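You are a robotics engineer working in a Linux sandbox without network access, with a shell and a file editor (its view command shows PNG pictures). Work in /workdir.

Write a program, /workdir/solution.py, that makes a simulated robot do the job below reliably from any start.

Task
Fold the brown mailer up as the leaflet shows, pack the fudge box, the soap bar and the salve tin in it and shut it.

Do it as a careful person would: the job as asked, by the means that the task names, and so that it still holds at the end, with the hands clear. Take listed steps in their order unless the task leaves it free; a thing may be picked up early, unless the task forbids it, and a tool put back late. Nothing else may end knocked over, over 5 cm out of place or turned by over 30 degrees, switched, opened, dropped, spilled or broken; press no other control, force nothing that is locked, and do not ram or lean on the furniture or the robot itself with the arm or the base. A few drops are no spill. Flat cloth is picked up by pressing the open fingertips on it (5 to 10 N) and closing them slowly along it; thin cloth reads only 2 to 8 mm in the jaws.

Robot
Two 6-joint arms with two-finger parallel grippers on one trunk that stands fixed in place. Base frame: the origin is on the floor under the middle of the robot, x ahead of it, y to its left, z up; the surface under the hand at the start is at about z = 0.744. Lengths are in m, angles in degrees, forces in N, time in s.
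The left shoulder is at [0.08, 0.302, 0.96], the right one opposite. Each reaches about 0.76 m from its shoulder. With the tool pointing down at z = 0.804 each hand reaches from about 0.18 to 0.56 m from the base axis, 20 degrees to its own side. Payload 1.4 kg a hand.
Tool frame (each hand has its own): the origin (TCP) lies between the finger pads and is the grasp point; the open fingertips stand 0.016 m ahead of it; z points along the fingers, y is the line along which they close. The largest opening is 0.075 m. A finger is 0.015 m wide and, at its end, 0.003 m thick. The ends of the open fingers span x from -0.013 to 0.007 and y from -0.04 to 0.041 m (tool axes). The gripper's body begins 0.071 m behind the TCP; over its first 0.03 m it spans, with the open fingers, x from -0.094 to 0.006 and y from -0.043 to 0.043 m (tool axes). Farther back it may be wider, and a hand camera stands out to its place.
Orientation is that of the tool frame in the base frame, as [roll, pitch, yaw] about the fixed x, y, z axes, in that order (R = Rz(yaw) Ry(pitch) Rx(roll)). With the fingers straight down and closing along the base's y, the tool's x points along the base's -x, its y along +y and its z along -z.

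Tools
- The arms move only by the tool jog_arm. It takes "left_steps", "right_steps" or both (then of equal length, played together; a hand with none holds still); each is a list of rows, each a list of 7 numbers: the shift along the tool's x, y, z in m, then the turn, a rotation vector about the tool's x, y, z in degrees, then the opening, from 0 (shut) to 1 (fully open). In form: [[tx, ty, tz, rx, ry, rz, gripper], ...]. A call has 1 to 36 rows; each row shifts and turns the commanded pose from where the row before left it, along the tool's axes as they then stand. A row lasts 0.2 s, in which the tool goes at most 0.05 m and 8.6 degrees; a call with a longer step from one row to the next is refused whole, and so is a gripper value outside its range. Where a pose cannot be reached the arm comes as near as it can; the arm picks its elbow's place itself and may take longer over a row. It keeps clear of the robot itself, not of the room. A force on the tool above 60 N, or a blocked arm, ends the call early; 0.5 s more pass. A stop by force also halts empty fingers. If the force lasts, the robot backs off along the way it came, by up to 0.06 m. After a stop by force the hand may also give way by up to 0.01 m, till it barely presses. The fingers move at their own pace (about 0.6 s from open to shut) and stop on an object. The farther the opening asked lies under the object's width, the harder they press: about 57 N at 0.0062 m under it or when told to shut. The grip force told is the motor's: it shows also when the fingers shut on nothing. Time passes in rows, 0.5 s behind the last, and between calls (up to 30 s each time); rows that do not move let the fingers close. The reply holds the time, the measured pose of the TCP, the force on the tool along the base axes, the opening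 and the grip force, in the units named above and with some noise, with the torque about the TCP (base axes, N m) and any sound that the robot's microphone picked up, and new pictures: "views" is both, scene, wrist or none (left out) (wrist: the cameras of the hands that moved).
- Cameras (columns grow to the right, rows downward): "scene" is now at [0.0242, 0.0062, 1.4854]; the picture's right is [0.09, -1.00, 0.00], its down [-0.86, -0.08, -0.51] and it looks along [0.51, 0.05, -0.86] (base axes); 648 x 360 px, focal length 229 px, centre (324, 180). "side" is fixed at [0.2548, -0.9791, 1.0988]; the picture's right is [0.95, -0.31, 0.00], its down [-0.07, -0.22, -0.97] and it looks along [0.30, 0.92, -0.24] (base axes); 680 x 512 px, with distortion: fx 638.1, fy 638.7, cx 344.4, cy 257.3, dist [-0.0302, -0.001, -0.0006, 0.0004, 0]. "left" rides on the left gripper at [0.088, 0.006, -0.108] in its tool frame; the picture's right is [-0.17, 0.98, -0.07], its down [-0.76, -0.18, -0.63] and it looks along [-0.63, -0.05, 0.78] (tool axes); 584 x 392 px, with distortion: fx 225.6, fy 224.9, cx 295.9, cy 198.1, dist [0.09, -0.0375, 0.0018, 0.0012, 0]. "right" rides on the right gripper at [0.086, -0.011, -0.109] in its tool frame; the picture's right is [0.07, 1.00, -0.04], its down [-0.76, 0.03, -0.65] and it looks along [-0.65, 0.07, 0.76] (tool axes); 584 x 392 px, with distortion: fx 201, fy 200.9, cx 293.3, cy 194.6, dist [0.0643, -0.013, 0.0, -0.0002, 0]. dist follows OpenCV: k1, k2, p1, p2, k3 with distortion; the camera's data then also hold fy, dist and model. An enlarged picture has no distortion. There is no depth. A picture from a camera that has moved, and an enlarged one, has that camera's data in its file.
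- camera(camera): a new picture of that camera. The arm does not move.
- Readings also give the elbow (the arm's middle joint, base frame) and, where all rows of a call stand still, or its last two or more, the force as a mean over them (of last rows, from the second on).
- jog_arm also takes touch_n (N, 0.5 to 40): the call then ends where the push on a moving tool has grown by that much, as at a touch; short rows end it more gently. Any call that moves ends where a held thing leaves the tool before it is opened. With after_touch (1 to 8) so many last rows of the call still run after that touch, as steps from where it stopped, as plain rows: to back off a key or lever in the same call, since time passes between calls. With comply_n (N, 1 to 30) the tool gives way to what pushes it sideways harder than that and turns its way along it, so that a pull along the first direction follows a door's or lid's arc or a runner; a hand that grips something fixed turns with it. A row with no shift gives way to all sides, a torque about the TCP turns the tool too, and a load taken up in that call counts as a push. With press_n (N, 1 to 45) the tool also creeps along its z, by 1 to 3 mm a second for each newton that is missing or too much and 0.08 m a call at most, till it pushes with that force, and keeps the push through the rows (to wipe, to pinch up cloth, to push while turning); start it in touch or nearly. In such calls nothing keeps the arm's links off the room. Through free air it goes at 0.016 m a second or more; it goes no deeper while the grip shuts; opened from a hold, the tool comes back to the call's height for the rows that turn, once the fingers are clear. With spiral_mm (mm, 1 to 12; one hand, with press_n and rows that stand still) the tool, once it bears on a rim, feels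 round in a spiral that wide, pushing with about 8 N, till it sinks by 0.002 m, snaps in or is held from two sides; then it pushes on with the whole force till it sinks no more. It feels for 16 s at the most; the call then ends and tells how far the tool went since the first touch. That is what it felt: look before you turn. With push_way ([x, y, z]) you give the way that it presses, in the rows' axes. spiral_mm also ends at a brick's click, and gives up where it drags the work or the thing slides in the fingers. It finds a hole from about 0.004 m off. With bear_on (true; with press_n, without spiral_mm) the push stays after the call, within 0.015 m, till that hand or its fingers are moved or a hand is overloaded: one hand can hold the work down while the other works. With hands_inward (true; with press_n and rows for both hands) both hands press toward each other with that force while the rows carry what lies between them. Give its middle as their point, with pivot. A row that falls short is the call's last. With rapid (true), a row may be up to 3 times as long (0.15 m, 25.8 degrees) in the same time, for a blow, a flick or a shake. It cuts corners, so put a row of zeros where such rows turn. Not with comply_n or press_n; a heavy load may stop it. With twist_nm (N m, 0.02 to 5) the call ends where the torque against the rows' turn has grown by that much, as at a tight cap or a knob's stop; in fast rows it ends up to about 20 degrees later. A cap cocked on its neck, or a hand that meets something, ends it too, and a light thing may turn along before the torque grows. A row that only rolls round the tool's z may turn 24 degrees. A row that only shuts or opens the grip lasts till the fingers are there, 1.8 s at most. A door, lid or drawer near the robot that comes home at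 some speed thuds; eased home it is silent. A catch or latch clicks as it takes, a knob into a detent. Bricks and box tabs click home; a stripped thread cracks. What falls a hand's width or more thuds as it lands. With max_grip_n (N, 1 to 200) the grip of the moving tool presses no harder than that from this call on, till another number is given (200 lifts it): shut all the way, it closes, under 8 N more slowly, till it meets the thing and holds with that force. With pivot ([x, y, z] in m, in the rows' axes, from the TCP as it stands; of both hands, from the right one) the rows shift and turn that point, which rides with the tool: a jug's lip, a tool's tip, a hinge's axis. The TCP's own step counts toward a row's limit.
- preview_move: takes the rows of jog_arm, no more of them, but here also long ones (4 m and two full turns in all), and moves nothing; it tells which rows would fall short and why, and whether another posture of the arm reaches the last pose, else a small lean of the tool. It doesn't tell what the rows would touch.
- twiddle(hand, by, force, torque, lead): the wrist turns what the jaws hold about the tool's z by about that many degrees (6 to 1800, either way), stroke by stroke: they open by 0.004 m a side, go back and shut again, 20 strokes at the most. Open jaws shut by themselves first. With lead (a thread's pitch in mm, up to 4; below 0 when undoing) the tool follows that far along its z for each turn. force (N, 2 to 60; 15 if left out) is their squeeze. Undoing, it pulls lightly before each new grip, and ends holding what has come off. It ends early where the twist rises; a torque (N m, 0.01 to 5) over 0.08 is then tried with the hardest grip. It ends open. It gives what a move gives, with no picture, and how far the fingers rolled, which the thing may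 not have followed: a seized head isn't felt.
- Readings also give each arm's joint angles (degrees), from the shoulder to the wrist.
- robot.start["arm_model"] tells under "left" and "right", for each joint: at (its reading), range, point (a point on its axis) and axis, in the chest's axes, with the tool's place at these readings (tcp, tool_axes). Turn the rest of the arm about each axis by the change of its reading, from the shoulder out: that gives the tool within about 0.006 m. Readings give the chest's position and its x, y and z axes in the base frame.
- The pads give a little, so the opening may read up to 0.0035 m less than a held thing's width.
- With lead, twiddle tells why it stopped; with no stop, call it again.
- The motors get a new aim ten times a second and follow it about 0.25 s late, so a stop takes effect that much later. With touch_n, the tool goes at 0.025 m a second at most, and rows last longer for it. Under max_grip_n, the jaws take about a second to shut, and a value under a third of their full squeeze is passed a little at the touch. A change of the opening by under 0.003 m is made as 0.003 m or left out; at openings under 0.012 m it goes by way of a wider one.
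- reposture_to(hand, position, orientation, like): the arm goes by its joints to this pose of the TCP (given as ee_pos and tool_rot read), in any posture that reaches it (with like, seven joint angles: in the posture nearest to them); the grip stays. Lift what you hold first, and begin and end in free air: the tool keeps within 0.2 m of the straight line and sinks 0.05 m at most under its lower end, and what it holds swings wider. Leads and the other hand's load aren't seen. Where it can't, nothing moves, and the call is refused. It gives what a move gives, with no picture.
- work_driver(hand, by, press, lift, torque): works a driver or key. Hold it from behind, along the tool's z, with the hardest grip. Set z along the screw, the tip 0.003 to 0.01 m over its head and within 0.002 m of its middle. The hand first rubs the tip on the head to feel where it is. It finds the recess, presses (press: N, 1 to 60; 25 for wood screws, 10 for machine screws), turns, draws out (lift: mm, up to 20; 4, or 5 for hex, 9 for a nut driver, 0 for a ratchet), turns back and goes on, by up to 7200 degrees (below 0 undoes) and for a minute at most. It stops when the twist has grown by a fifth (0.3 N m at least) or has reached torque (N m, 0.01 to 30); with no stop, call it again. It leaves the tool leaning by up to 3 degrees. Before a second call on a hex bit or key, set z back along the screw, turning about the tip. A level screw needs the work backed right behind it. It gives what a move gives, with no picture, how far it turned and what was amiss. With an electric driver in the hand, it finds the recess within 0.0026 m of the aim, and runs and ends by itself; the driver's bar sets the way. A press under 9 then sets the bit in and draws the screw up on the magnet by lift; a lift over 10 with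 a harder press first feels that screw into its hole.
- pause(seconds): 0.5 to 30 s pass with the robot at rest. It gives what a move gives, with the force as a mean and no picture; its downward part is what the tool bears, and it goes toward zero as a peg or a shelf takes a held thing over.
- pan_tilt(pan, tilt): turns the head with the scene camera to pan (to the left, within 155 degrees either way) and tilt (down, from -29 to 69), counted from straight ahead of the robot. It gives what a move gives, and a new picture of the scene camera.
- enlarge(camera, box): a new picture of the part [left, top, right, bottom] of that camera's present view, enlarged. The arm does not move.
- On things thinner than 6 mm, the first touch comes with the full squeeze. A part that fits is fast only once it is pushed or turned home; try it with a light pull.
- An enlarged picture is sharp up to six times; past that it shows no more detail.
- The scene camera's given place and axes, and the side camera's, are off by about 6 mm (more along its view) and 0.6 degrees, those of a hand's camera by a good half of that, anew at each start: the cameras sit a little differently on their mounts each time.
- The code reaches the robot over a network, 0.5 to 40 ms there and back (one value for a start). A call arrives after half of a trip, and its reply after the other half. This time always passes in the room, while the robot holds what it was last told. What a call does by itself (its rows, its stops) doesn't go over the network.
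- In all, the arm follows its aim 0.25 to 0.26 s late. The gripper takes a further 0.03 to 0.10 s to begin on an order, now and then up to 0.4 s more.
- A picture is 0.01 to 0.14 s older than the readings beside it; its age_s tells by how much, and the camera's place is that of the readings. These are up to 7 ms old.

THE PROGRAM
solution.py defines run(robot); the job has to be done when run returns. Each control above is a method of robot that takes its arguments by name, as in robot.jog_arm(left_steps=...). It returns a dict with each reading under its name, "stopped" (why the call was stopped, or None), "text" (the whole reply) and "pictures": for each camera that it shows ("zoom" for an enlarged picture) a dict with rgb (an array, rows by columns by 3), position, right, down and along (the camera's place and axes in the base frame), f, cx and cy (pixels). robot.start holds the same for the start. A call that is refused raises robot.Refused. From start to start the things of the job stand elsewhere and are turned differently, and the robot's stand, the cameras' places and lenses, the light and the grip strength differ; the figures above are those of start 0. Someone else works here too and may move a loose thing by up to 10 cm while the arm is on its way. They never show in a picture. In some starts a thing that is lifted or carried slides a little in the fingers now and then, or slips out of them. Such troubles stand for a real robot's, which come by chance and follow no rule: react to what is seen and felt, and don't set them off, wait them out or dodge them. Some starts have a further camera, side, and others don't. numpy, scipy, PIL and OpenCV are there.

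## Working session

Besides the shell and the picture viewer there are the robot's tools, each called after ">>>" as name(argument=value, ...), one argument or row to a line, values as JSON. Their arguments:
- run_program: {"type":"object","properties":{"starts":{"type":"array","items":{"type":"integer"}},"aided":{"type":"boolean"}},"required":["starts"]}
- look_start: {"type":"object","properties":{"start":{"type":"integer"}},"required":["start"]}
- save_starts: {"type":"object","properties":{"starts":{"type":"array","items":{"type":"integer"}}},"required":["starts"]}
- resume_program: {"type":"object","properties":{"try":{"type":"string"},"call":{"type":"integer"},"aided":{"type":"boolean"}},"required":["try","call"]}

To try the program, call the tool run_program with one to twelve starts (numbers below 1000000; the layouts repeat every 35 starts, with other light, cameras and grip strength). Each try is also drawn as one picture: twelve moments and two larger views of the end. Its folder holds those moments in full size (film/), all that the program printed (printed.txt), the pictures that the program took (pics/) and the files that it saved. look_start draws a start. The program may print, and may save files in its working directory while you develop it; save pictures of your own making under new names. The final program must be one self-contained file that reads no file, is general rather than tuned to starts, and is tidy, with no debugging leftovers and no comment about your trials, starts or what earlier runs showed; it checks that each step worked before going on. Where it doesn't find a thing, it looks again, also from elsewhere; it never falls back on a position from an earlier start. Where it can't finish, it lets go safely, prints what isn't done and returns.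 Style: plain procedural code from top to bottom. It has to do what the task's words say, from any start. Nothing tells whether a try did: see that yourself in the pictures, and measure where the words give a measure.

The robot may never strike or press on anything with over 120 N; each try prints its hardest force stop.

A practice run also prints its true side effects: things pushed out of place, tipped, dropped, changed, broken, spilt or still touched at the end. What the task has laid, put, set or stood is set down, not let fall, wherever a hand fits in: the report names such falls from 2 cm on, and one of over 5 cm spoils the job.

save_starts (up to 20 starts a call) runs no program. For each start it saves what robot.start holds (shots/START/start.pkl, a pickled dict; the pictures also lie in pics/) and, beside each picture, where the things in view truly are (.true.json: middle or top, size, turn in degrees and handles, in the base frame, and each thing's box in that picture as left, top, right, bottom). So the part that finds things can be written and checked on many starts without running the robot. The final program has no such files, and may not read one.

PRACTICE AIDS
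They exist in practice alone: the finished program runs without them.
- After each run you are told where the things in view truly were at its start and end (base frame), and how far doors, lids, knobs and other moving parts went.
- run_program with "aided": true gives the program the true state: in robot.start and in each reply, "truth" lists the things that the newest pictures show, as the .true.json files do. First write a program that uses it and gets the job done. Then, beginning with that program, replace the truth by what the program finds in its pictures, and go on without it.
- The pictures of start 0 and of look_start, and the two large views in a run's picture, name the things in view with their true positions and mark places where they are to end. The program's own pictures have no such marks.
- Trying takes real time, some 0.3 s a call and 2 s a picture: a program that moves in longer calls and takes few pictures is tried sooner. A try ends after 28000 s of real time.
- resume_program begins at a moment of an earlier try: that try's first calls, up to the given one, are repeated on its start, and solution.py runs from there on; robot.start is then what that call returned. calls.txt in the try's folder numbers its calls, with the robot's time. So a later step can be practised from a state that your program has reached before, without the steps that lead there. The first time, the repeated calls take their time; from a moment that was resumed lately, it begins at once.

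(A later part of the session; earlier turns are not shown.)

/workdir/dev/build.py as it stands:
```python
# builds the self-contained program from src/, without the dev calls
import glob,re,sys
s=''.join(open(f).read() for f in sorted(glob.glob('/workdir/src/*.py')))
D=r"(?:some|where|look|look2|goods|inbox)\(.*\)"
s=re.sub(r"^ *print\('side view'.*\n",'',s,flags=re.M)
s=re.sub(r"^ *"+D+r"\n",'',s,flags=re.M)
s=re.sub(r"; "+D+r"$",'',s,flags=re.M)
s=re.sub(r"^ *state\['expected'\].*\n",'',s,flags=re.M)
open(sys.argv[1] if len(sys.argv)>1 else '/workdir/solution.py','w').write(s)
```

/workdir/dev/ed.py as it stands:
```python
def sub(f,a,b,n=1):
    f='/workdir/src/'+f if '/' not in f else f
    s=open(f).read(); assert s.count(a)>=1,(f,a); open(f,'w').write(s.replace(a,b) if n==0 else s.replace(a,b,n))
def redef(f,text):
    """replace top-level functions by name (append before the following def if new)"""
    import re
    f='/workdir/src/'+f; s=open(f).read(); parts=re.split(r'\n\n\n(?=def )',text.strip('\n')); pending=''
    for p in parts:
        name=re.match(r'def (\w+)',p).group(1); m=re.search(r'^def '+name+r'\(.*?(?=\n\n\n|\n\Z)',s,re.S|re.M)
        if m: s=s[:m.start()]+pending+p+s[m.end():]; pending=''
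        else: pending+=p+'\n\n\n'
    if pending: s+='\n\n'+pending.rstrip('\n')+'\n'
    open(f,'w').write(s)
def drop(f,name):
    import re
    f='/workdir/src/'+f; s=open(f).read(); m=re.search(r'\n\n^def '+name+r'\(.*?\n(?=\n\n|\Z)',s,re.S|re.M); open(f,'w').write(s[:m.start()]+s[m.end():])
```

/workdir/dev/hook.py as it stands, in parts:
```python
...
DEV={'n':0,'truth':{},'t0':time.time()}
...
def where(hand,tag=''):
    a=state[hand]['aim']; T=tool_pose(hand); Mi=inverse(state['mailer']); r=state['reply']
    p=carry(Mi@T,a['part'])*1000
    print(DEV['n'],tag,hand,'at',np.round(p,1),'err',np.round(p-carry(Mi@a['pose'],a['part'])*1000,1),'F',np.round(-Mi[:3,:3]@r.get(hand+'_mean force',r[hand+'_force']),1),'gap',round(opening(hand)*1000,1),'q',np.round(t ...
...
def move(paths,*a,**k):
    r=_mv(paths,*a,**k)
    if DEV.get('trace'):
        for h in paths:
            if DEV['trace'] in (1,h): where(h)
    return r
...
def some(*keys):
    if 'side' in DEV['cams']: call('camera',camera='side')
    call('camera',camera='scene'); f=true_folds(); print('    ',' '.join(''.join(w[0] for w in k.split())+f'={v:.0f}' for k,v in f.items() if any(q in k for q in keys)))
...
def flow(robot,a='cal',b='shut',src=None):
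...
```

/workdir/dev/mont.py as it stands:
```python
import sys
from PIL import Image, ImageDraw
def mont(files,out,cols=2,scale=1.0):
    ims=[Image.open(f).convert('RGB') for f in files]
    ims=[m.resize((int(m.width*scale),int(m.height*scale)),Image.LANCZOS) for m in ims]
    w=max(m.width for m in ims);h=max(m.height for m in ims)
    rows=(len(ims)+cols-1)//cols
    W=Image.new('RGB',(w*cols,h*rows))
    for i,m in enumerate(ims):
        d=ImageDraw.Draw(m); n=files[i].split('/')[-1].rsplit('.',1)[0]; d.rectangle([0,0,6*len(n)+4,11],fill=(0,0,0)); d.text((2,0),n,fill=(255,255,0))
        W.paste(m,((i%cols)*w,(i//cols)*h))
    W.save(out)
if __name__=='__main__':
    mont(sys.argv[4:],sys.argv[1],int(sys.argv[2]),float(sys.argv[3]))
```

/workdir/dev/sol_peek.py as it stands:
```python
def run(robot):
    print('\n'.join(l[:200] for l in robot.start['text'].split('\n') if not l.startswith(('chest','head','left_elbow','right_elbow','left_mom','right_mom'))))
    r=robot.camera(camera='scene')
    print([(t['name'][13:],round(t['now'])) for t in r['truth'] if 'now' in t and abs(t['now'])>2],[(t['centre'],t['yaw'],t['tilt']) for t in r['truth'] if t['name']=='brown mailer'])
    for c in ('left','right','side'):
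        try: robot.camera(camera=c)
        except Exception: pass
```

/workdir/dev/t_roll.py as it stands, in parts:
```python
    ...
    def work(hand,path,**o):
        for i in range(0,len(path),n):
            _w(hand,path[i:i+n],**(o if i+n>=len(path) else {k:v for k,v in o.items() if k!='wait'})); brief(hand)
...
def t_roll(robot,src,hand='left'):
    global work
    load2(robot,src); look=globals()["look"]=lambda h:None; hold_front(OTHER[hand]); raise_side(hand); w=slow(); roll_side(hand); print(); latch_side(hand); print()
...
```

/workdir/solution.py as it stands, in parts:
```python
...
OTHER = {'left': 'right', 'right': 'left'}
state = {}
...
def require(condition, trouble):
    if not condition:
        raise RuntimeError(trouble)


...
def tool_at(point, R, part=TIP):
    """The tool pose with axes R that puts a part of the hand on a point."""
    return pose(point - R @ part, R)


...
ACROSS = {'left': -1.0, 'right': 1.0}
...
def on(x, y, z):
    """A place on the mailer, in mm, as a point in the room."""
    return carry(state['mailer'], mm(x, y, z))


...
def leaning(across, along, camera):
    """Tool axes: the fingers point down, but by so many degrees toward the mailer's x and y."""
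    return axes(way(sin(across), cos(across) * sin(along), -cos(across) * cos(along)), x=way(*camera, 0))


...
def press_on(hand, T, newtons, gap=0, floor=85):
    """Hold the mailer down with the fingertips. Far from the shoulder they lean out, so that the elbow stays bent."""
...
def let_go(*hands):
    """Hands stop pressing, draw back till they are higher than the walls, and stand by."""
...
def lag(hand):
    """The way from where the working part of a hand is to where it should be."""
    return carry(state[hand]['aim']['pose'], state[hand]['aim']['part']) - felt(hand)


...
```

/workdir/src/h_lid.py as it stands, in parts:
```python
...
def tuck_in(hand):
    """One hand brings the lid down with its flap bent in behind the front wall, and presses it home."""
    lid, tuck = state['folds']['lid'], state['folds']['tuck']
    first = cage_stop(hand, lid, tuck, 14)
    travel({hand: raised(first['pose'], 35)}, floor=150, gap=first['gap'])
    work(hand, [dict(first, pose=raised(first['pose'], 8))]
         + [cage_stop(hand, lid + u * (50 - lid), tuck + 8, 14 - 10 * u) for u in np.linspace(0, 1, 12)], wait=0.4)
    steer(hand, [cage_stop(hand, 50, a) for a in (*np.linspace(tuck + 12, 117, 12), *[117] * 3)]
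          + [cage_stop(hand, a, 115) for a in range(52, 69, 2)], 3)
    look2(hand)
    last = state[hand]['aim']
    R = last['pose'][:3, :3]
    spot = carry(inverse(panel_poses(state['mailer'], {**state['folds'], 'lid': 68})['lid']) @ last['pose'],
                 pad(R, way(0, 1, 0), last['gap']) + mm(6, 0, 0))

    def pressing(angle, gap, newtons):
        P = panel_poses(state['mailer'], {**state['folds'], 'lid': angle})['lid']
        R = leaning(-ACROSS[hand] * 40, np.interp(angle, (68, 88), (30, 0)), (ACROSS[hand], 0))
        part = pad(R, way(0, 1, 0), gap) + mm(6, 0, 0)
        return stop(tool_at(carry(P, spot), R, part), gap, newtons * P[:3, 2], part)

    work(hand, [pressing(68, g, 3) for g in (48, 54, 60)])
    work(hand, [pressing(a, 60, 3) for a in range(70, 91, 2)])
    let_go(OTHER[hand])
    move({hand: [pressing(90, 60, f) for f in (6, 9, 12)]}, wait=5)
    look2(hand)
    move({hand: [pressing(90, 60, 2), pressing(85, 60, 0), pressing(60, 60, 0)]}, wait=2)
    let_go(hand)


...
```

```bash
cd /workdir && md5sum solution.py best.py hist/192.py dev/sol_peek.py; cp best.py solution.py; ls runs | tail -3; ls runs/194_start258/pics; grep -n -B1 -A32 "^PANELS\|^def make_panels\|^def blank" src/b_model.py | head -70; cat dev/t_roll.py; ls runs/185_start211 | grep S_; for d in runs/185_*; do echo $d; grep -A14 "SAVED wings" $d/log.txt | cut -c1-170 | grep -v "^shut_lid\|side view"; done | head -80
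```

```text
01846c47134fa232a50f2a836f740a22  solution.py
084e11bf37a6659b12b3e251e294dc49  best.py
084e11bf37a6659b12b3e251e294dc49  hist/192.py
01846c47134fa232a50f2a836f740a22  dev/sol_peek.py
193_start264
193_start266
194_start258
626_scene.json
626_scene.png
627_left.json
627_left.png
628_right.json
628_right.png
629_side.json
629_side.png
39-
40:PANELS = cut_panels()
41-
42-
43-def within(name, points, margin=0.0):
44-    """Which points of the flat blank's plane lie in a panel."""
45-    corners = PANELS[name]['outline']
46-    outward = unit(np.cross(np.roll(corners, -1, 0) - corners, Z))
47-    return (points @ outward.T - (corners * outward).sum(1) < margin).all(-1)
48-
49-
50-def cut_edges():
51-    """Points along the cut edges of the flat blank, their outward directions and their panels."""
52-    points, outward, owners = [], [], []
53-    for name, panel in PANELS.items():
54-        for a, b in zip(panel['outline'], np.roll(panel['outline'], -1, 0)):
55-            count = int(np.linalg.norm(b - a) / 0.005)
56-            points += [a + (b - a) * (i + 0.5) / count for i in range(count)]
57-            outward += [unit(np.cross(b - a, Z))] * count
58-            owners += [name] * count
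59-    points, outward, owners = np.array(points), np.array(outward), np.array(owners)
60-    crease = np.any([within(name, points + 0.001 * outward) for name in PANELS], 0)
61-    notch = np.linalg.norm(points - mm(0, -123.6, 1.5), axis=1) < 0.012
62-    return points[~crease & ~notch], outward[~crease & ~notch], owners[~crease & ~notch]
63-
64-
65-EDGE_POINTS, EDGE_OUTWARD, EDGE_OWNERS = cut_edges()
66-
67-
68-def panel_poses(place, folds):
69-    """For each panel, the pose that carries it from the flat blank to where it is now."""
70-    poses = {None: place}
71-    for name, panel in PANELS.items():
72-        poses[name] = poses[panel['parent']]
--
155-
156:def blank_outline(picture, camera, place, reach):
157-    """Points of the flat blank's outline, the way across it in the picture, and where card meets table there."""
158-    free = ~np.any([within(name, EDGE_POINTS + 0.008 * EDGE_OUTWARD) for name in PANELS], 0)
159-    points, outward = EDGE_POINTS[free], EDGE_OUTWARD[free]
160-    camera = inverse(place) @ camera
161-    points[:, 2] = np.where(((camera[:3, 3] - points) * outward).sum(1) > 0, 0, CARD)
162-    start = pixels(picture, camera, points)
163-    across = unit(pixels(picture, camera, points + 0.001 * np.cross(Z, outward)) - start + 1e-9) @ [[0, 1], [-1, 0]]
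164-    steps = np.arange(-reach - 4, reach + 4.1, 0.5)
165-    rgb = colours_at(picture, start[:, None] + steps[:, None] * across[:, None])
166-    means = np.lib.stride_tricks.sliding_window_view(warmth(rgb), 8, 1).mean(2)
167-    inner, outer = means[:, :-8], means[:, 8:]
168-    score = np.where((inner > 0.05) & (outer < -0.05), inner - outer, 0)
169-    good = (score.max(1) > 0) & (unit(points - camera[:3, 3]) @ camera[:3, 2] > cos(54))
170-    first = score.argmax(1)
171-    ramp = np.take_along_axis(rgb[..., 0] - rgb[..., 2], first[:, None] + np.arange(16), 1)
172-    high, low = ramp[:, :3].mean(1, keepdims=True), ramp[:, -3:].mean(1, keepdims=True)
173-    shift = steps[first + 3] - 0.25 + 0.5 * np.clip((ramp[:, 3:-3] - low) / np.maximum(high - low, 1), 0, 1).sum(1)
174-    return points[good], across[good], (start + shift[:, None] * across)[good]
175-
176-
177-def fit_outline(picture, poses, count, reaches, share=0.6):
178-    """Fit the numbers from which poses() makes the camera's and the flat blank's pose; None if they won't fit."""
179-    values = np.zeros(count)
180-    for reach in reaches:
181-        points, across, found = blank_outline(picture, *poses(values), reach)
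182-        if len(points) < 50:
183-            return None
184-
185-        def misses(v):
186-            camera, place = poses(v)
187-            return np.r_[((pixels(picture, camera, carry(place, points)) - found) * across).sum(1), 5 * v]
188-
def slow(n=2):
    global work
    _w=work
    def work(hand,path,**o):
        for i in range(0,len(path),n):
            _w(hand,path[i:i+n],**(o if i+n>=len(path) else {k:v for k,v in o.items() if k!='wait'})); brief(hand)
    return _w
def brief(hand):
    a=state[hand]['aim']; fr=inverse(crease_frame(hand+' outer wall',0)); R=a['pose'][:3,:3]
    p=1000*carry(fr@tool_pose(hand),pad(R,way(-ACROSS[hand],0,0),1000*opening(hand))); e=1000*fr[:3,:3]@lag(hand); g=1000*opening(hand)
    call('camera',camera='scene'); call('camera',camera=hand); f=true_folds()
    print(DEV['n'],f"{p[0]:.0f},{p[2]:.0f} lag {e[0]:.0f},{e[2]:.0f} g{g:.0f}",*[f"{f[hand+' '+k]:.0f}" for k in ('outer wall','wall top','inner wall')],end=' | ')
def t_roll(robot,src,hand='left'):
    global work
    load2(robot,src); look=globals()["look"]=lambda h:None; hold_front(OTHER[hand]); raise_side(hand); w=slow(); roll_side(hand); print(); latch_side(hand); print()
def t_sides(robot,src):
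    load2(robot,src); globals()['look']=brief; fold_sides()
def t_sides(robot,src):
    load2(robot,src); globals()['look']=brief; globals()['some']=lambda *a:None
    try: fold_sides()
    except RuntimeError as e: print('FAILED',e)
def fine(hand,tag=''):
    a=state[hand]['aim']; Mi=inverse(state['mailer']); T=Mi@tool_pose(hand); r=state['reply']
    F=-Mi[:3,:3]@r.get(hand+'_mean force',r[hand+'_force'])
    call('camera',camera='scene'); call('camera',camera=hand); f=true_folds(); o,t,i=[f[hand+' '+k] for k in ('outer wall','wall top','inner wall')]
    tab=polar(65,o)+polar(6.9,o+t)+polar(65.8,o+t+i)+(98.3,0,1.5)
    print(DEV['n'],tag,'tip',np.round(1000*carry(T,TIP)),f"pitch {np.degrees(np.arctan2(T[1,2],-T[2,2])):.0f} tilt {ACROSS[hand]*np.degrees(np.arcsin(T[0,2])):.0f} g{1000*opening(hand):.1f}/{r[hand+"_grasp_force"]:.0f} F",np.round(F),f"{o:.1f} {t:.1f} {i:.1f} tab {tab[0]:.1f},{tab[2]:.1f}")
look=brief
def right_side(robot,src):
    load2(robot,src); state['locked']+=[n for n in JOINTS if 'left' in n and 'wing' not in n]; state['folds'].update(dict.fromkeys(state['locked'],90)); observe(folds_of('ear','k wall'))
def load3(robot,run,stage,n):
    """resume right after the observe that ended at call n"""
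    a,b=pickle.load(open(f'/workdir/runs/{run}/S_{stage}.pkl','rb')); state.clear(); state.update(a,robot=robot); DEV.update(b,t0=time.time(),n=n)
    state.update(pickle.load(open(glob.glob(f'/workdir/runs/{run}/V_{n+1:03d}_*')[0],'rb'))['state'])
def watch(hand='left'):
    _m=globals()['move']
    def move(paths,*a,**k):
        r=_m(paths,*a,**k)
        if hand in paths:
            Mi=inverse(state['mailer']); print(DEV['n'],*np.round(1000*carry(Mi,felt(hand)),1),'F',*np.round(-Mi[:3,:3]@state['reply'][hand+'_force']).astype(int),f"g{1000*opening(hand):.1f}",end=' | ')
        return r
    globals()['move']=move
S_back.pkl
S_box.pkl
S_cal.pkl
S_ears.pkl
S_front.pkl
S_packed.pkl
S_wings.pkl
runs/185_start211
SAVED wings at call 607 t=768 real=1624
610 landed left at [-94.4  -2.9  65.7] err [-1.4 -2.9 -2.8] F [ 0.6 -0.8 -9.8] gap 0.0 q [ 15.  30. 111.  27.  60.  20.]
614  right at [ -0.5   7.7 161. ] err [-0.5 -1.1 -2.6] F [ 0.3  0.8 -2.8] gap 0.0 q [ 64.  32. 120. -29. 149. -61.]
     bw=90 lw=92 l=8 t=109 rw=91
632  right at [-38.2 -46.4  72.5] err [ 1.8  0.5 -1.5] F [ 0.4  2.5 -2.7] gap 44.2 q [ 50.  22. 128. -17.  83. -48.]
     bw=90 lw=92 l=72 t=114 rw=91
640  right at [-37.3 -18.   62.8] err [ 2.7 -2.7 -5.2] F [  0.8  -0.5 -12.3] gap 60.1 q [ 42.  30. 109.  13.  61. -40.]
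     bw=91 lw=92 l=91 t=88 rw=91
     l=91 t=88
     lwt=93 fw=89 rwt=86 bw=91 l=91 t=88
SAVED shut at call 659 t=838 real=1784
runs/185_start212
SAVED wings at call 603 t=776 real=1617
606 landed left at [-94.1  -0.2  66.9] err [-1.1 -0.2 -1.6] F [  2.1   3.  -10.6] gap 0.0 q [ 16.  33. 105.  28.  60.  21.]
610  right at [  1.7  12.5 165.3] err [1.7 3.7 1.3] F [ 0.1  1.  -3. ] gap 0.0 q [ 60.  32. 119. -33. 147. -66.]
     lw=92 bw=90 l=7 rw=91 t=107
628  right at [-37.6 -47.2  71. ] err [ 2.4 -0.3 -3. ] F [-1.3  3.4 -2.4] gap 44.4 q [ 46.  23. 124. -14.  80. -50.]
     lw=92 bw=90 l=72 rw=91 t=111
636  right at [-34.3 -13.5  63.3] err [ 5.7  1.8 -4.7] F [ -0.2   0.  -11.4] gap 59.9 q [ 39.  33. 103.  18.  60. -43.]
     lw=92 bw=91 l=91 rw=91 t=88
     l=91 t=88
     lwt=94 fw=89 bw=91 rwt=93 l=91 t=88
SAVED shut at call 655 t=845 real=1771
runs/185_start213
SAVED wings at call 659 t=866 real=1852
662 landed left at [-91.3  -0.3  65.9] err [ 1.7 -0.3 -2.6] F [-0.7 -4.5 -7.6] gap 0.0 q [ 14.  33. 106.  28.  60.  20.]
666  right at [  2.   11.8 157.6] err [ 2.   2.4 -4.5] F [ 0.1  1.1 -2.5] gap 0.0 q [ 61.  33. 119. -30. 147. -63.]
     lw=93 bw=90 l=6 t=114 rw=91
684  right at [-38.3 -43.5  72.8] err [ 1.7  3.4 -1.2] F [-0.6  4.  -3.8] gap 43.8 q [ 47.  23. 126. -16.  81. -50.]
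     lw=93 bw=89 l=68 t=115 rw=91
692  right at [-34.3 -17.4  61.4] err [ 5.7 -2.2 -6.6] F [  0.1   0.1 -12.7] gap 60.0 q [ 40.  32. 106.  16.  60. -42.]
     lw=93 bw=91 l=91 t=88 rw=91
     l=91 t=88
     lwt=93 bw=91 l=91 fw=89 t=88 rwt=92
SAVED shut at call 711 t=934 real=1990
runs/185_start214
SAVED wings at call 668 t=884 real=1948
671 landed left at [-92.8   0.5  65.1] err [ 0.2  0.5 -3.4] F [ 0.9  2.4 -7.5] gap 0.0 q [ 18.  32. 112.  22.  61.  23.]
675  right at [  0.3   8.3 158.7] err [ 0.3 -0.9 -3.8] F [ 0.1  1.2 -2.2] gap 0.0 q [ 61.  33. 123. -34. 147. -63.]
     bw=90 l=4 lw=93 t=113 rw=92
693  right at [-36.8 -42.6  76. ] err [3.2 4.3 2. ] F [ 1.1  3.1 -3. ] gap 43.5 q [ 47.  23. 128. -19.  83. -51.]
     bw=90 l=64 lw=93 t=120 rw=92
701  right at [-34.2 -18.8  63.1] err [ 5.8 -3.5 -4.9] F [ -0.2   0.4 -12.2] gap 60.3 q [ 40.  32. 108.  13.  61. -42.]
     bw=91 l=91 lw=93 t=88 rw=92
     l=91 t=88
     rwt=88 lwt=94 fw=89 bw=91 l=91 t=88
SAVED shut at call 720 t=956 real=2092
runs/185_start215
SAVED wings at call 703 t=932 real=1862
706 landed left at [-94.7  -1.6  65.9] err [-1.7 -1.6 -2.6] F [ 0.1 -3.2 -8.3] gap 0.0 q [ 16.  33. 106.  26.  60.  23.]
710  right at [ -0.6  11.2 157.8] err [-0.6  1.7 -4. ] F [-0.1  0.6 -2.7] gap 0.0 q [ 60.  33. 121. -32. 143. -63.]
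     l=7 bw=90 rw=92 t=114 lw=92
728  right at [-38.6 -46.9  72.3] err [ 1.4 -0.  -1.7] F [ 0.1  2.5 -2.1] gap 43.7 q [ 47.  25. 126. -17.  78. -51.]
     l=70 bw=91 rw=92 t=113 lw=92
736  right at [-38.2 -10.4  62.3] err [ 1.8  4.9 -5.7] F [  0.6  -1.6 -11.4] gap 59.5 q [ 40.  35. 104.  15.  60. -45.]
     l=91 bw=91 rw=92 t=88 lw=92
     l=91 t=88
     l=91 bw=91 t=88 rwt=92 fw=89 lwt=86
SAVED shut at call 755 t=1002 real=1997
runs/185_start216
SAVED wings at call 635 t=819 real=1772
638 landed left at [-96.4   1.6  65.7] err [-3.4  1.6 -2.8] F [-0.2 -1.8 -9.5] gap 0.0 q [ 17.  33. 108.  23.  61.  24.]
642  right at [  2.6  11.  159.5] err [ 2.6  2.3 -3.8] F [-0.2  1.1 -3.2] gap 0.0 q [ 61.  32. 125. -37. 146. -64.]
     lw=90 bw=90 l=8 t=114 rw=92
660  right at [-37.9 -45.4  72.6] err [ 2.1  1.5 -1.4] F [-1.2  2.3 -3.1] gap 43.7 q [ 46.  23. 130. -20.  80. -50.]
     lw=90 bw=90 l=70 t=115 rw=92
668  right at [-35.7 -14.   62.6] err [ 4.3  1.2 -5.4] F [ -0.9   1.5 -12.9] gap 59.6 q [ 39.  32. 110.  12.  60. -43.]
     lw=90 bw=91 l=91 t=88 rw=92
     l=91 t=88
     fw=89 lwt=91 rwt=94 bw=91 l=91 t=88
SAVED shut at call 687 t=889 real=1916
runs/185_start217
SAVED wings at call 707 t=874 real=1862
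710 landed left at [-94.2  -0.2  65.8] err [-1.2 -0.2 -2.7] F [ 1.3  1.2 -9.1] gap 0.0 q [ 14.  31. 108.  28.  60.  20.]
714  right at [ -1.5  10.2 155. ] err [-1.5  0.7 -6.8] F [ 0.5  0.8 -2.6] gap 0.0 q [ 64.  32. 118. -25. 147. -59.]
     lw=92 l=6 t=117 bw=90 rw=90
738  right at [-38.3 -41.1  76.3] err [1.7 5.8 2.3] F [-1.5  3.3 -4. ] gap 42.1 q [ 51.  22. 126. -16.  84. -48.]
     lw=92 l=63 t=122 bw=90 rw=90
746  right at [-37.4 -14.9  62.4] err [ 2.6  0.4 -5.6] F [  1.3  -0.7 -10.8] gap 60.1 q [ 43.  32. 106.  13.  62. -39.]
```

```bash
cd /workdir && sed -n 1,40p src/b_model.py; grep -n -A62 "^def move" src/a_base.py | cut -d- -f2-; grep -n -A16 "^def steer\|^def felt\|^def stand_by\|^def lag\|^def leaning\|^def tool_at\|^def pad" src/*.py | sed -E 's/^src\/[a-z_]+.py[-:][0-9]+[-:]//' | awk '/^def /{p=($2 ~ /^(steer|felt|stand_by|lag|leaning|tool_at|pad)\(/)} p'; P=runs/194_start258/pics; python3 dev/mont.py pics/m.png 2 1.1 $P/627_left.png $P/629_side.png; cp dev/sol_peek.py solution.py
```

```text
# ---------------------------------------------------------------- the mailer

CARD = 0.003
ACROSS = {'left': -1.0, 'right': 1.0}
ALONG = {'front': -1.0, 'back': 1.0}


def cut_panels():
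    """The die-cut: for each panel its parent, a point of its crease, the way it points and its outline."""
    def both(half):
        return half + [(-x, y) for x, y in half[::-1]]

    panels = {
        'floor': (None, (0, 0), Y, both([(98.3, -59), (98.3, 59)])),
        'front wall': ('floor', (0, -59), -Y, both([(95.3, -123.6), (95.3, -59)])),
        'back wall': ('floor', (0, 59), Y, both([(95.3, 59), (95.3, 124)])),
        'lid': ('back wall', (0, 124), Y, both([(87.3, 124), (87.3, 238.6)])),
        'tuck': ('lid', (0, 238.6), Y, both([(82.5, 238.6), (82.5, 277.6), (79.6, 286.4), (72.2, 293.8), (63.4, 296.7)])),
    }
    for side, s in ACROSS.items():
        ear = [(95.3, 62.3), (146, 62.3), (150, 66.3), (150, 106), (125, 119.5), (95.3, 121.7)]
        for name, parent, crease, outline in (
                ('front ear', 'front wall', 95.3, [(x, -y) for x, y in ear[::-1]]),
                ('back ear', 'back wall', 95.3, ear),
                ('outer wall', 'floor', 98.3, [(98.3, -60.3), (163.3, -60.3), (163.3, 60.3), (98.3, 60.3)]),
                ('wall top', side + ' outer wall', 163.3, [(163.3, -56), (170.2, -56), (170.2, 56), (163.3, 56)]),
                ('inner wall', side + ' wall top', 170.2, [(170.2, -55.7), (233, -53), (233, 53), (170.2, 55.7)]),
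                ('front tab', side + ' inner wall', 233, [(233, -41.5), (236, -41.5), (236, -20.5), (233, -20.5)]),
                ('back tab', side + ' inner wall', 233, [(233, 20.5), (236, 20.5), (236, 41.5), (233, 41.5)]),
                ('wing', 'lid', 87.3, [(87.3, 126.5), (95, 128), (105, 132), (115, 139), (125, 149), (135, 162),
                                       (143, 175), (143, 211.5), (87.3, 231.3)])):
            panels[side + ' ' + name] = (parent, (s * crease, 0), s * X, [(s * x, y) for x, y in outline][::int(s)])
    return {name: {'parent': parent, 'crease': mm(*crease, 1.5), 'axis': np.cross(way, Z),
                   'outline': mm(*[(x, y, 1.5) for x, y in outline])}
            for name, (parent, crease, way, outline) in panels.items()}


PANELS = cut_panels()
240:def move(paths, speed=0.2, spin=40, wait=0, **options):
    """Take one or both hands through their stops, in step. Returns False if the robot ended the move early."""
    aims = {hand: [state[hand]['aim']] for hand in paths}
    for hand, (aim,) in aims.items():
        if not aim['force'].any():
            state[hand]['lead'] += 2 * (true_angles(hand, aim['pose']) - true_angles(hand, tool_pose(hand)))
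    for i in range(max(len(path) for path in paths.values())):
        legs = {hand: (aims[hand][-1], path[min(i, len(path) - 1)]) for hand, path in paths.items()}
        seconds = 0.2
        for a, b in legs.values():
            far, wide = np.linalg.norm(offset(a['pose'], b['pose']), axis=1)
            seconds = max(seconds, far / speed, np.degrees(wide) / spin, np.linalg.norm(b['force'] - a['force']) / 30)
        count = int(np.ceil(seconds / 0.2 - 0.05))
        for hand, (a, b) in legs.items():
            gap = a['gap'] if b['gap'] is None else b['gap']
            for u in np.arange(1, count + 1) / count:
                aims[hand].append(stop(between(a['pose'], b['pose'], u), a['gap'] + u * (gap - a['gap']),
                                       a['force'] + u * (b['force'] - a['force']),
                                       a['part'] if a['force'].any() and not b['force'].any() else b['part']))
    aims = {hand: path[1:] + path[-1:] * round(wait / 0.2) for hand, path in aims.items()}
    while len(aims[next(iter(aims))]):
        rows = {hand + '_steps': [next_row(hand, aim) for aim in path[:36]] for hand, path in aims.items()}
        steps = np.concatenate(list(rows.values()))
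        rapid = np.linalg.norm(steps[:, :3], axis=1).max() > 0.049 or np.linalg.norm(steps[:, 3:6], axis=1).max() > 8.5
        reply = call('jog_arm', **rows, **options, **({'rapid': True} if rapid else {}))
        held = {hand: [state[hand]['aim']] for hand in HANDS}
        for hand in HANDS:
            if reply['stopped'] or hand + ' hand out of reach' in reply['text']:
                settle(hand)
        require(all(float(far) < 0.03 for far in re.findall(r'short by ([\d.]+) m', reply['text'])), 'an arm fell short')
        if reply['stopped']:
            flap_gave = re.search(r'row (\d+).*held thing left', reply['stopped'])
            require(flap_gave, 'an arm was stopped on its way')
            if state['carrying']:
                state['slips'] += 1
                return False
            rest = {hand: path[min(int(flap_gave.group(1)), len(path)) - 1:] for hand, path in aims.items()}
            return move({**held, **rest}, speed, spin, **options)
        aims = {hand: path[36:] for hand, path in aims.items()}
    return True


def set_gap(hand, gap, **options):
    """Open or shut a hand where it is, and wait till the fingers are there."""
    move({hand: [dict(state[hand]['aim'], gap=value) for value in (None, gap, gap)]}, **options)


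def swing(hand, T, floor, gap=None, start=None):
    """Stops along the joints' direct way to a pose, raised where the hand would come below a height."""
    start = state[hand]['aim']['pose'] if start is None else start
    a, b = true_angles(hand, start), true_angles(hand, T)
    path = []
    for u in np.linspace(0, 1, 2 + int(np.abs(b - a).max() / 14))[1:-1]:
        P = state[hand]['base'] @ links(hand, a + u * (b - a))[-1]
        path.append(stop(pose(Z * max(0, floor - carry(P, HAND_CORNERS)[:, 2].min())) @ P, gap))
    return path + [stop(T, gap)]


def park():
    """Both arms swing out of the scene camera's view."""
    move({hand: swing(hand, state[hand]['base'] @ links(hand, [-65, 5, 85, 75, 90, 0])[-1], 0.9, 75)
          for hand in HANDS}, speed=0.5, spin=100)

def tool_at(point, R, part=TIP):
    """The tool pose with axes R that puts a part of the hand on a point."""
    return pose(point - R @ part, R)


# ---------------------------------------------------------------- moving

def stand_by(*hands):
    """Hands wait beside the work, out of the scene camera's view of it."""
    move({hand: [stop(aside(hand, state[hand]['aim']['pose']))] for hand in hands})


def leaning(across, along, camera):
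    """Tool axes: the fingers point down, but by so many degrees toward the mailer's x and y."""
    return axes(way(sin(across), cos(across) * sin(along), -cos(across) * cos(along)), x=way(*camera, 0))


def felt(hand):
    """Where the working part of a hand is, with the links bent by the force that it exerts."""
    aim, q = state[hand]['aim'], true_angles(hand, tool_pose(hand))
    frames = links(hand, q)
    bent = FLEX * np.degrees(torques(hand, frames, carry(frames[-1], aim['part']), aim['force']) / STIFFNESS)
    return carry(state[hand]['base'] @ links(hand, q - bent)[-1], aim['part'])


def lag(hand):
    """The way from where the working part of a hand is to where it should be."""
    return carry(state[hand]['aim']['pose'], state[hand]['aim']['part']) - felt(hand)


def steer(hand, path, size):
    """Work along a path a few stops at a time, and each time push by as much more as the hand lags."""
    extra = np.zeros(3)
    for i in range(0, len(path), size):
        work(hand, [dict(s, force=s['force'] + extra) for s in path[i:i + size]])
        extra = np.clip(extra + 110 * lag(hand), -4, 4)


def pad(R, toward, gap):
    """The end of the pad of that finger which lies toward a direction."""
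    return TIP + mm(0, np.sign(R[:, 1] @ toward) * gap / 2, 0)
```

View /workdir/pics/m.png

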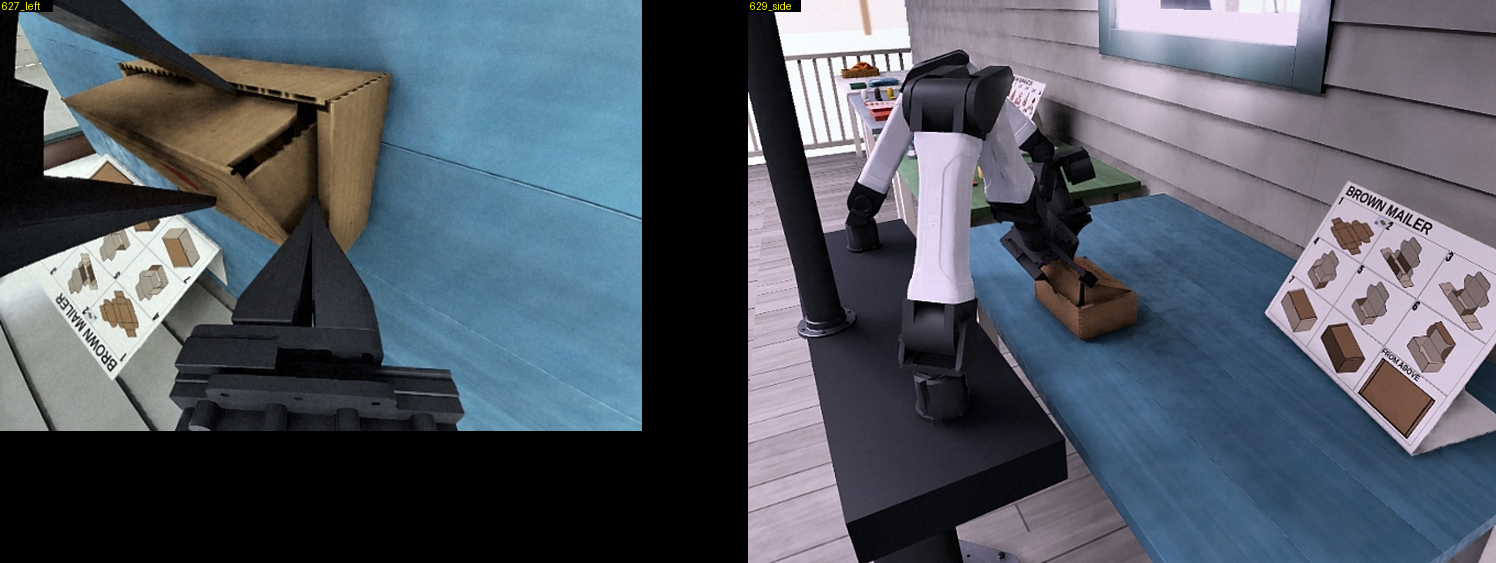

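>>> resume_program(
  try="193_start258",
  call=572,
  aided=true,
)

```text
start 258: the program ran to its end; ended at 906 s after 4 calls; force stops 0; side effects: farm box lid is still touched; farm box left dust is still touched; farm box left roll is still touched; picture: runs/195_start258/film.png
truly, at the start (base frame, m): brown mailer middle [0.442, -0.123, 0.749], turned 12.0 degrees; fudge box middle [0.301, 0.318, 0.758], turned 84.0 degrees; brown mailer inside top [0.441, -0.119, 0.75], turned 12.0 degrees; soap bar middle [0.468, 0.259, 0.757], turned -89.0 degrees; salve tin middle [0.555, -0.322, 0.756], turned -10.0 degrees; brown mailer left outer wall middle [0.313, -0.15, 0.749], turned to -0.0 degrees (shut 90.0, open 0.0); brown mailer left back ear middle [0.305, -0.059, 0.749], turned to 0.0 degrees (shut 90.0, open 0.0); brown mailer left wall top middle [0.278, -0.157, 0.749], turned to -0.0 degrees (shut 90.0, open 0.0); brown mailer left lid wing middle [0.296, 0.033, 0.749], turned to 0.0 degrees (shut 90.0, open 0.0); brown mailer tuck flap middle [0.388, 0.139, 0.749], turned to -0.0 degrees (shut 90.0, open 0.0); brown mailer left inner wall middle [0.243, -0.164, 0.749], turned to -0.0 degrees (shut 90.0, open 0.0); brown mailer lid middle [0.405, 0.055, 0.749], turned to -0.0 degrees (shut 90.0, open 0.0); brown mailer left front ear middle [0.341, -0.236, 0.749], turned to -0.0 degrees (shut 90.0, open 0.0); brown mailer back wall middle [0.423, -0.033, 0.749], turned to -0.0 degrees (shut 90.0, open 0.0); brown mailer front wall middle [0.46, -0.213, 0.749], turned to 0.0 degrees (shut 90.0, open 0.0); brown mailer right lid wing middle [0.514, 0.077, 0.749], turned to 0.0 degrees (shut 90.0, open 0.0)
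truly, at the end (base frame, m): brown mailer middle [0.41, 0.0, 0.749], turned -89.0 degrees; fudge box middle [0.411, 0.058, 0.761], turned 0.0 degrees; salve tin middle [0.412, 0.001, 0.759], turned 72.0 degrees; brown mailer left wall top middle [0.408, 0.095, 0.814], turned to 95.0 degrees (shut 90.0, open 0.0); brown mailer left lid wing middle [0.404, 0.082, 0.803], turned to 101.1 degrees (shut 90.0, open 0.0); brown mailer left outer wall middle [0.408, 0.098, 0.782], turned to 89.6 degrees (shut 90.0, open 0.0); brown mailer left inner wall middle [0.408, 0.092, 0.781], turned to 85.3 degrees (shut 90.0, open 0.0); brown mailer tuck flap middle [0.355, -0.001, 0.809], turned to 100.0 degrees (shut 90.0, open 0.0); brown mailer lid middle [0.412, 0.0, 0.826], turned to 76.5 degrees (shut 90.0, open 0.0); brown mailer left front ear middle [0.375, 0.094, 0.781], turned to 89.5 degrees (shut 90.0, open 0.0); brown mailer front wall middle [0.35, -0.002, 0.781], turned to 88.8 degrees (shut 90.0, open 0.0); brown mailer back wall middle [0.468, 0.001, 0.782], turned to 91.2 degrees (shut 90.0, open 0.0); brown mailer right lid wing middle [0.408, -0.087, 0.803], turned to 91.3 degrees (shut 90.0, open 0.0); brown mailer right wall top middle [0.412, -0.096, 0.814], turned to 86.3 degrees (shut 90.0, open 0.0); brown mailer right outer wall middle [0.412, -0.099, 0.782], turned to 89.6 degrees (shut 90.0, open 0.0)
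truly, parts that move: brown mailer left outer wall turns from 90 (shut) to 0 (open) degrees: -0 at the start, -0 to 89.6 on the way, 89.6 at the end; brown mailer left back ear turns from 90 (shut) to 0 (open) degrees: 0 at the start, 0 to 0 on the way, 0 at the end; brown mailer left wall top turns from 90 (shut) to 0 (open) degrees: -0 at the start, -0 to 95 on the way, 95 at the end; brown mailer left lid wing turns from 90 (shut) to 0 (open) degrees: 0 at the start, 0 to 101.1 on the way, 101.1 at the end; brown mailer tuck flap turns from 90 (shut) to 0 (open) degrees: -0 at the start, -0 to 107 on the way, 100 at the end; brown mailer left inner wall turns from 90 (shut) to 0 (open) degrees: -0 at the start, -0 to 85.3 on the way, 85.3 at the end; brown mailer lid turns from 90 (shut) to 0 (open) degrees: -0 at the start, -0 to 76.5 on the way, 76.5 at the end; brown mailer left front ear turns from 90 (shut) to 0 (open) degrees: -0 at the start, -0 to 89.5 on the way, 89.5 at the end
t: 905.8
left_ee_pos: [0.4025, 0.101, 0.8227]
left_tool_rot: [-146.4, 3.8, -177.7]
left_force: [0.4, -1.0, 25.8]
left_opening: 0.0
left_grasp_force: 35.2
left_joint angles: [15.8, 32.9, 0.0, 106.4, 25.6, 59.4, 21.1]
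right_ee_pos: [0.3726, 0.0313, 0.8415]
right_tool_rot: [-179.6, 40.8, -88.7]
right_force: [-1.3, -2.6, 8.1]
right_opening: 0.0595
right_grasp_force: 0.1
right_joint angles: [39.3, 29.9, 0.0, 104.3, 17.6, 59.3, -44.0]
left joints allow a turn about the tool's z of: [140.0, -100.0]
right joints allow a turn about the tool's z of: [170.0, -70.0]
[('left wall top', 95), ('left lid wing', 101), ('left outer wall', 90), ('left inner wall', 85), ('tuck flap', 100), ('lid', 76), ('left front ear', 90), ('front wall', 89), ('back wall', 91), ('right lid wing', 91), ('right wall top', 86), ('right inner wall', 93)] [([0.41, 0.0, 0.749], -89.0, 0)]
```

```bash
cd /workdir && cp best.py solution.py
```

```text
(no output)
```

```bash
cd /workdir
for d in runs/19[23]_*; do n=$(grep -c . $d/calls.txt); echo -n "$(basename $d):$(ls $d/pics | grep _right.png | awk -F_ -v n=$n '$1+0>n-40' | wc -l) "; done; echo
python3 - <<'E'
exec(open('dev/ed.py').read())
s=open('src/h_lid.py').read()
a='''    work(hand, [pressing(68, g, 3) for g in (48, 54, 60)])
    work(hand, [pressing(a, 60, 3) for a in range(70, 91, 2)])
    let_go(OTHER[hand])
    move({hand: [pressing(90, 60, f) for f in (6, 9, 12)]}, wait=5)
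'''
b='''    work(hand, [pressing(68, g, 3) for g in (48, 54, 60)])
    work(hand, [pressing(a, 60, 3) for a in (70, 72)]); look2(hand)
    let_go(OTHER[hand])    # its fingertips can bend the wing inward, which would then come down on the goods
    look2(hand)
    move({hand: [pressing(a, 60, 3) for a in range(74, 91, 2)]}); look2(hand)
    move({hand: [pressing(90, 60, f) for f in (6, 9, 12)]}, wait=5)
'''
assert s.count(a)==1
open('src/h_lid.py','w').write(s.replace(a,b))
E
cat > dev/sol_stress.py <<'E'
exec(open('/workdir/dev/hook.py').read()); exec(open('/workdir/dev/t_roll.py').read())
look=lambda h:None
def look2(h): where(h); some('lid','tuck','wing'); b=DEV['truth']['floor']; print('     box',b['centre'],b['yaw'],b['tilt'])
def hold_side(hand):
    s = ACROSS[hand]
    press_on(hand, tool_at(on(s * 90, 0, 68.5), leaning(-s * 33, 5, (0, -1))), 8, floor=45)
    where(hand, 'landed')
    require(np.linalg.norm(lag(hand)) < 0.009, 'the fingertips miss the top of the side wall')
    move({hand: [dict(state[hand]['aim'], force=-28 * Z)]})
def run(robot): flow(robot)
E
python3 dev/build.py /tmp/new.py && diff best.py /tmp/new.py; cp dev/sol_stress.py solution.py
```

```text
192_start246:1 192_start247:1 192_start248:1 192_start249:1 192_start250:1 192_start251:1 192_start252:1 192_start253:1 192_start254:1 192_start255:1 192_start273:1 192_start279:1 193_start238:1 193_start244:1 193_start256:1 193_start257:1 193_start258:5 193_start259:1 193_start260:1 193_start261:1 193_start262:1 193_start263:1 193_start264:1 193_start266:1 
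1900,1901c1900,1902
<     work(hand, [pressing(a, 60, 3) for a in range(70, 91, 2)])
<     let_go(OTHER[hand])
---
>     work(hand, [pressing(a, 60, 3) for a in (70, 72)])
>     let_go(OTHER[hand])    # its fingertips can bend the wing inward, which would then come down on the goods
>     move({hand: [pressing(a, 60, 3) for a in range(74, 91, 2)]})
```

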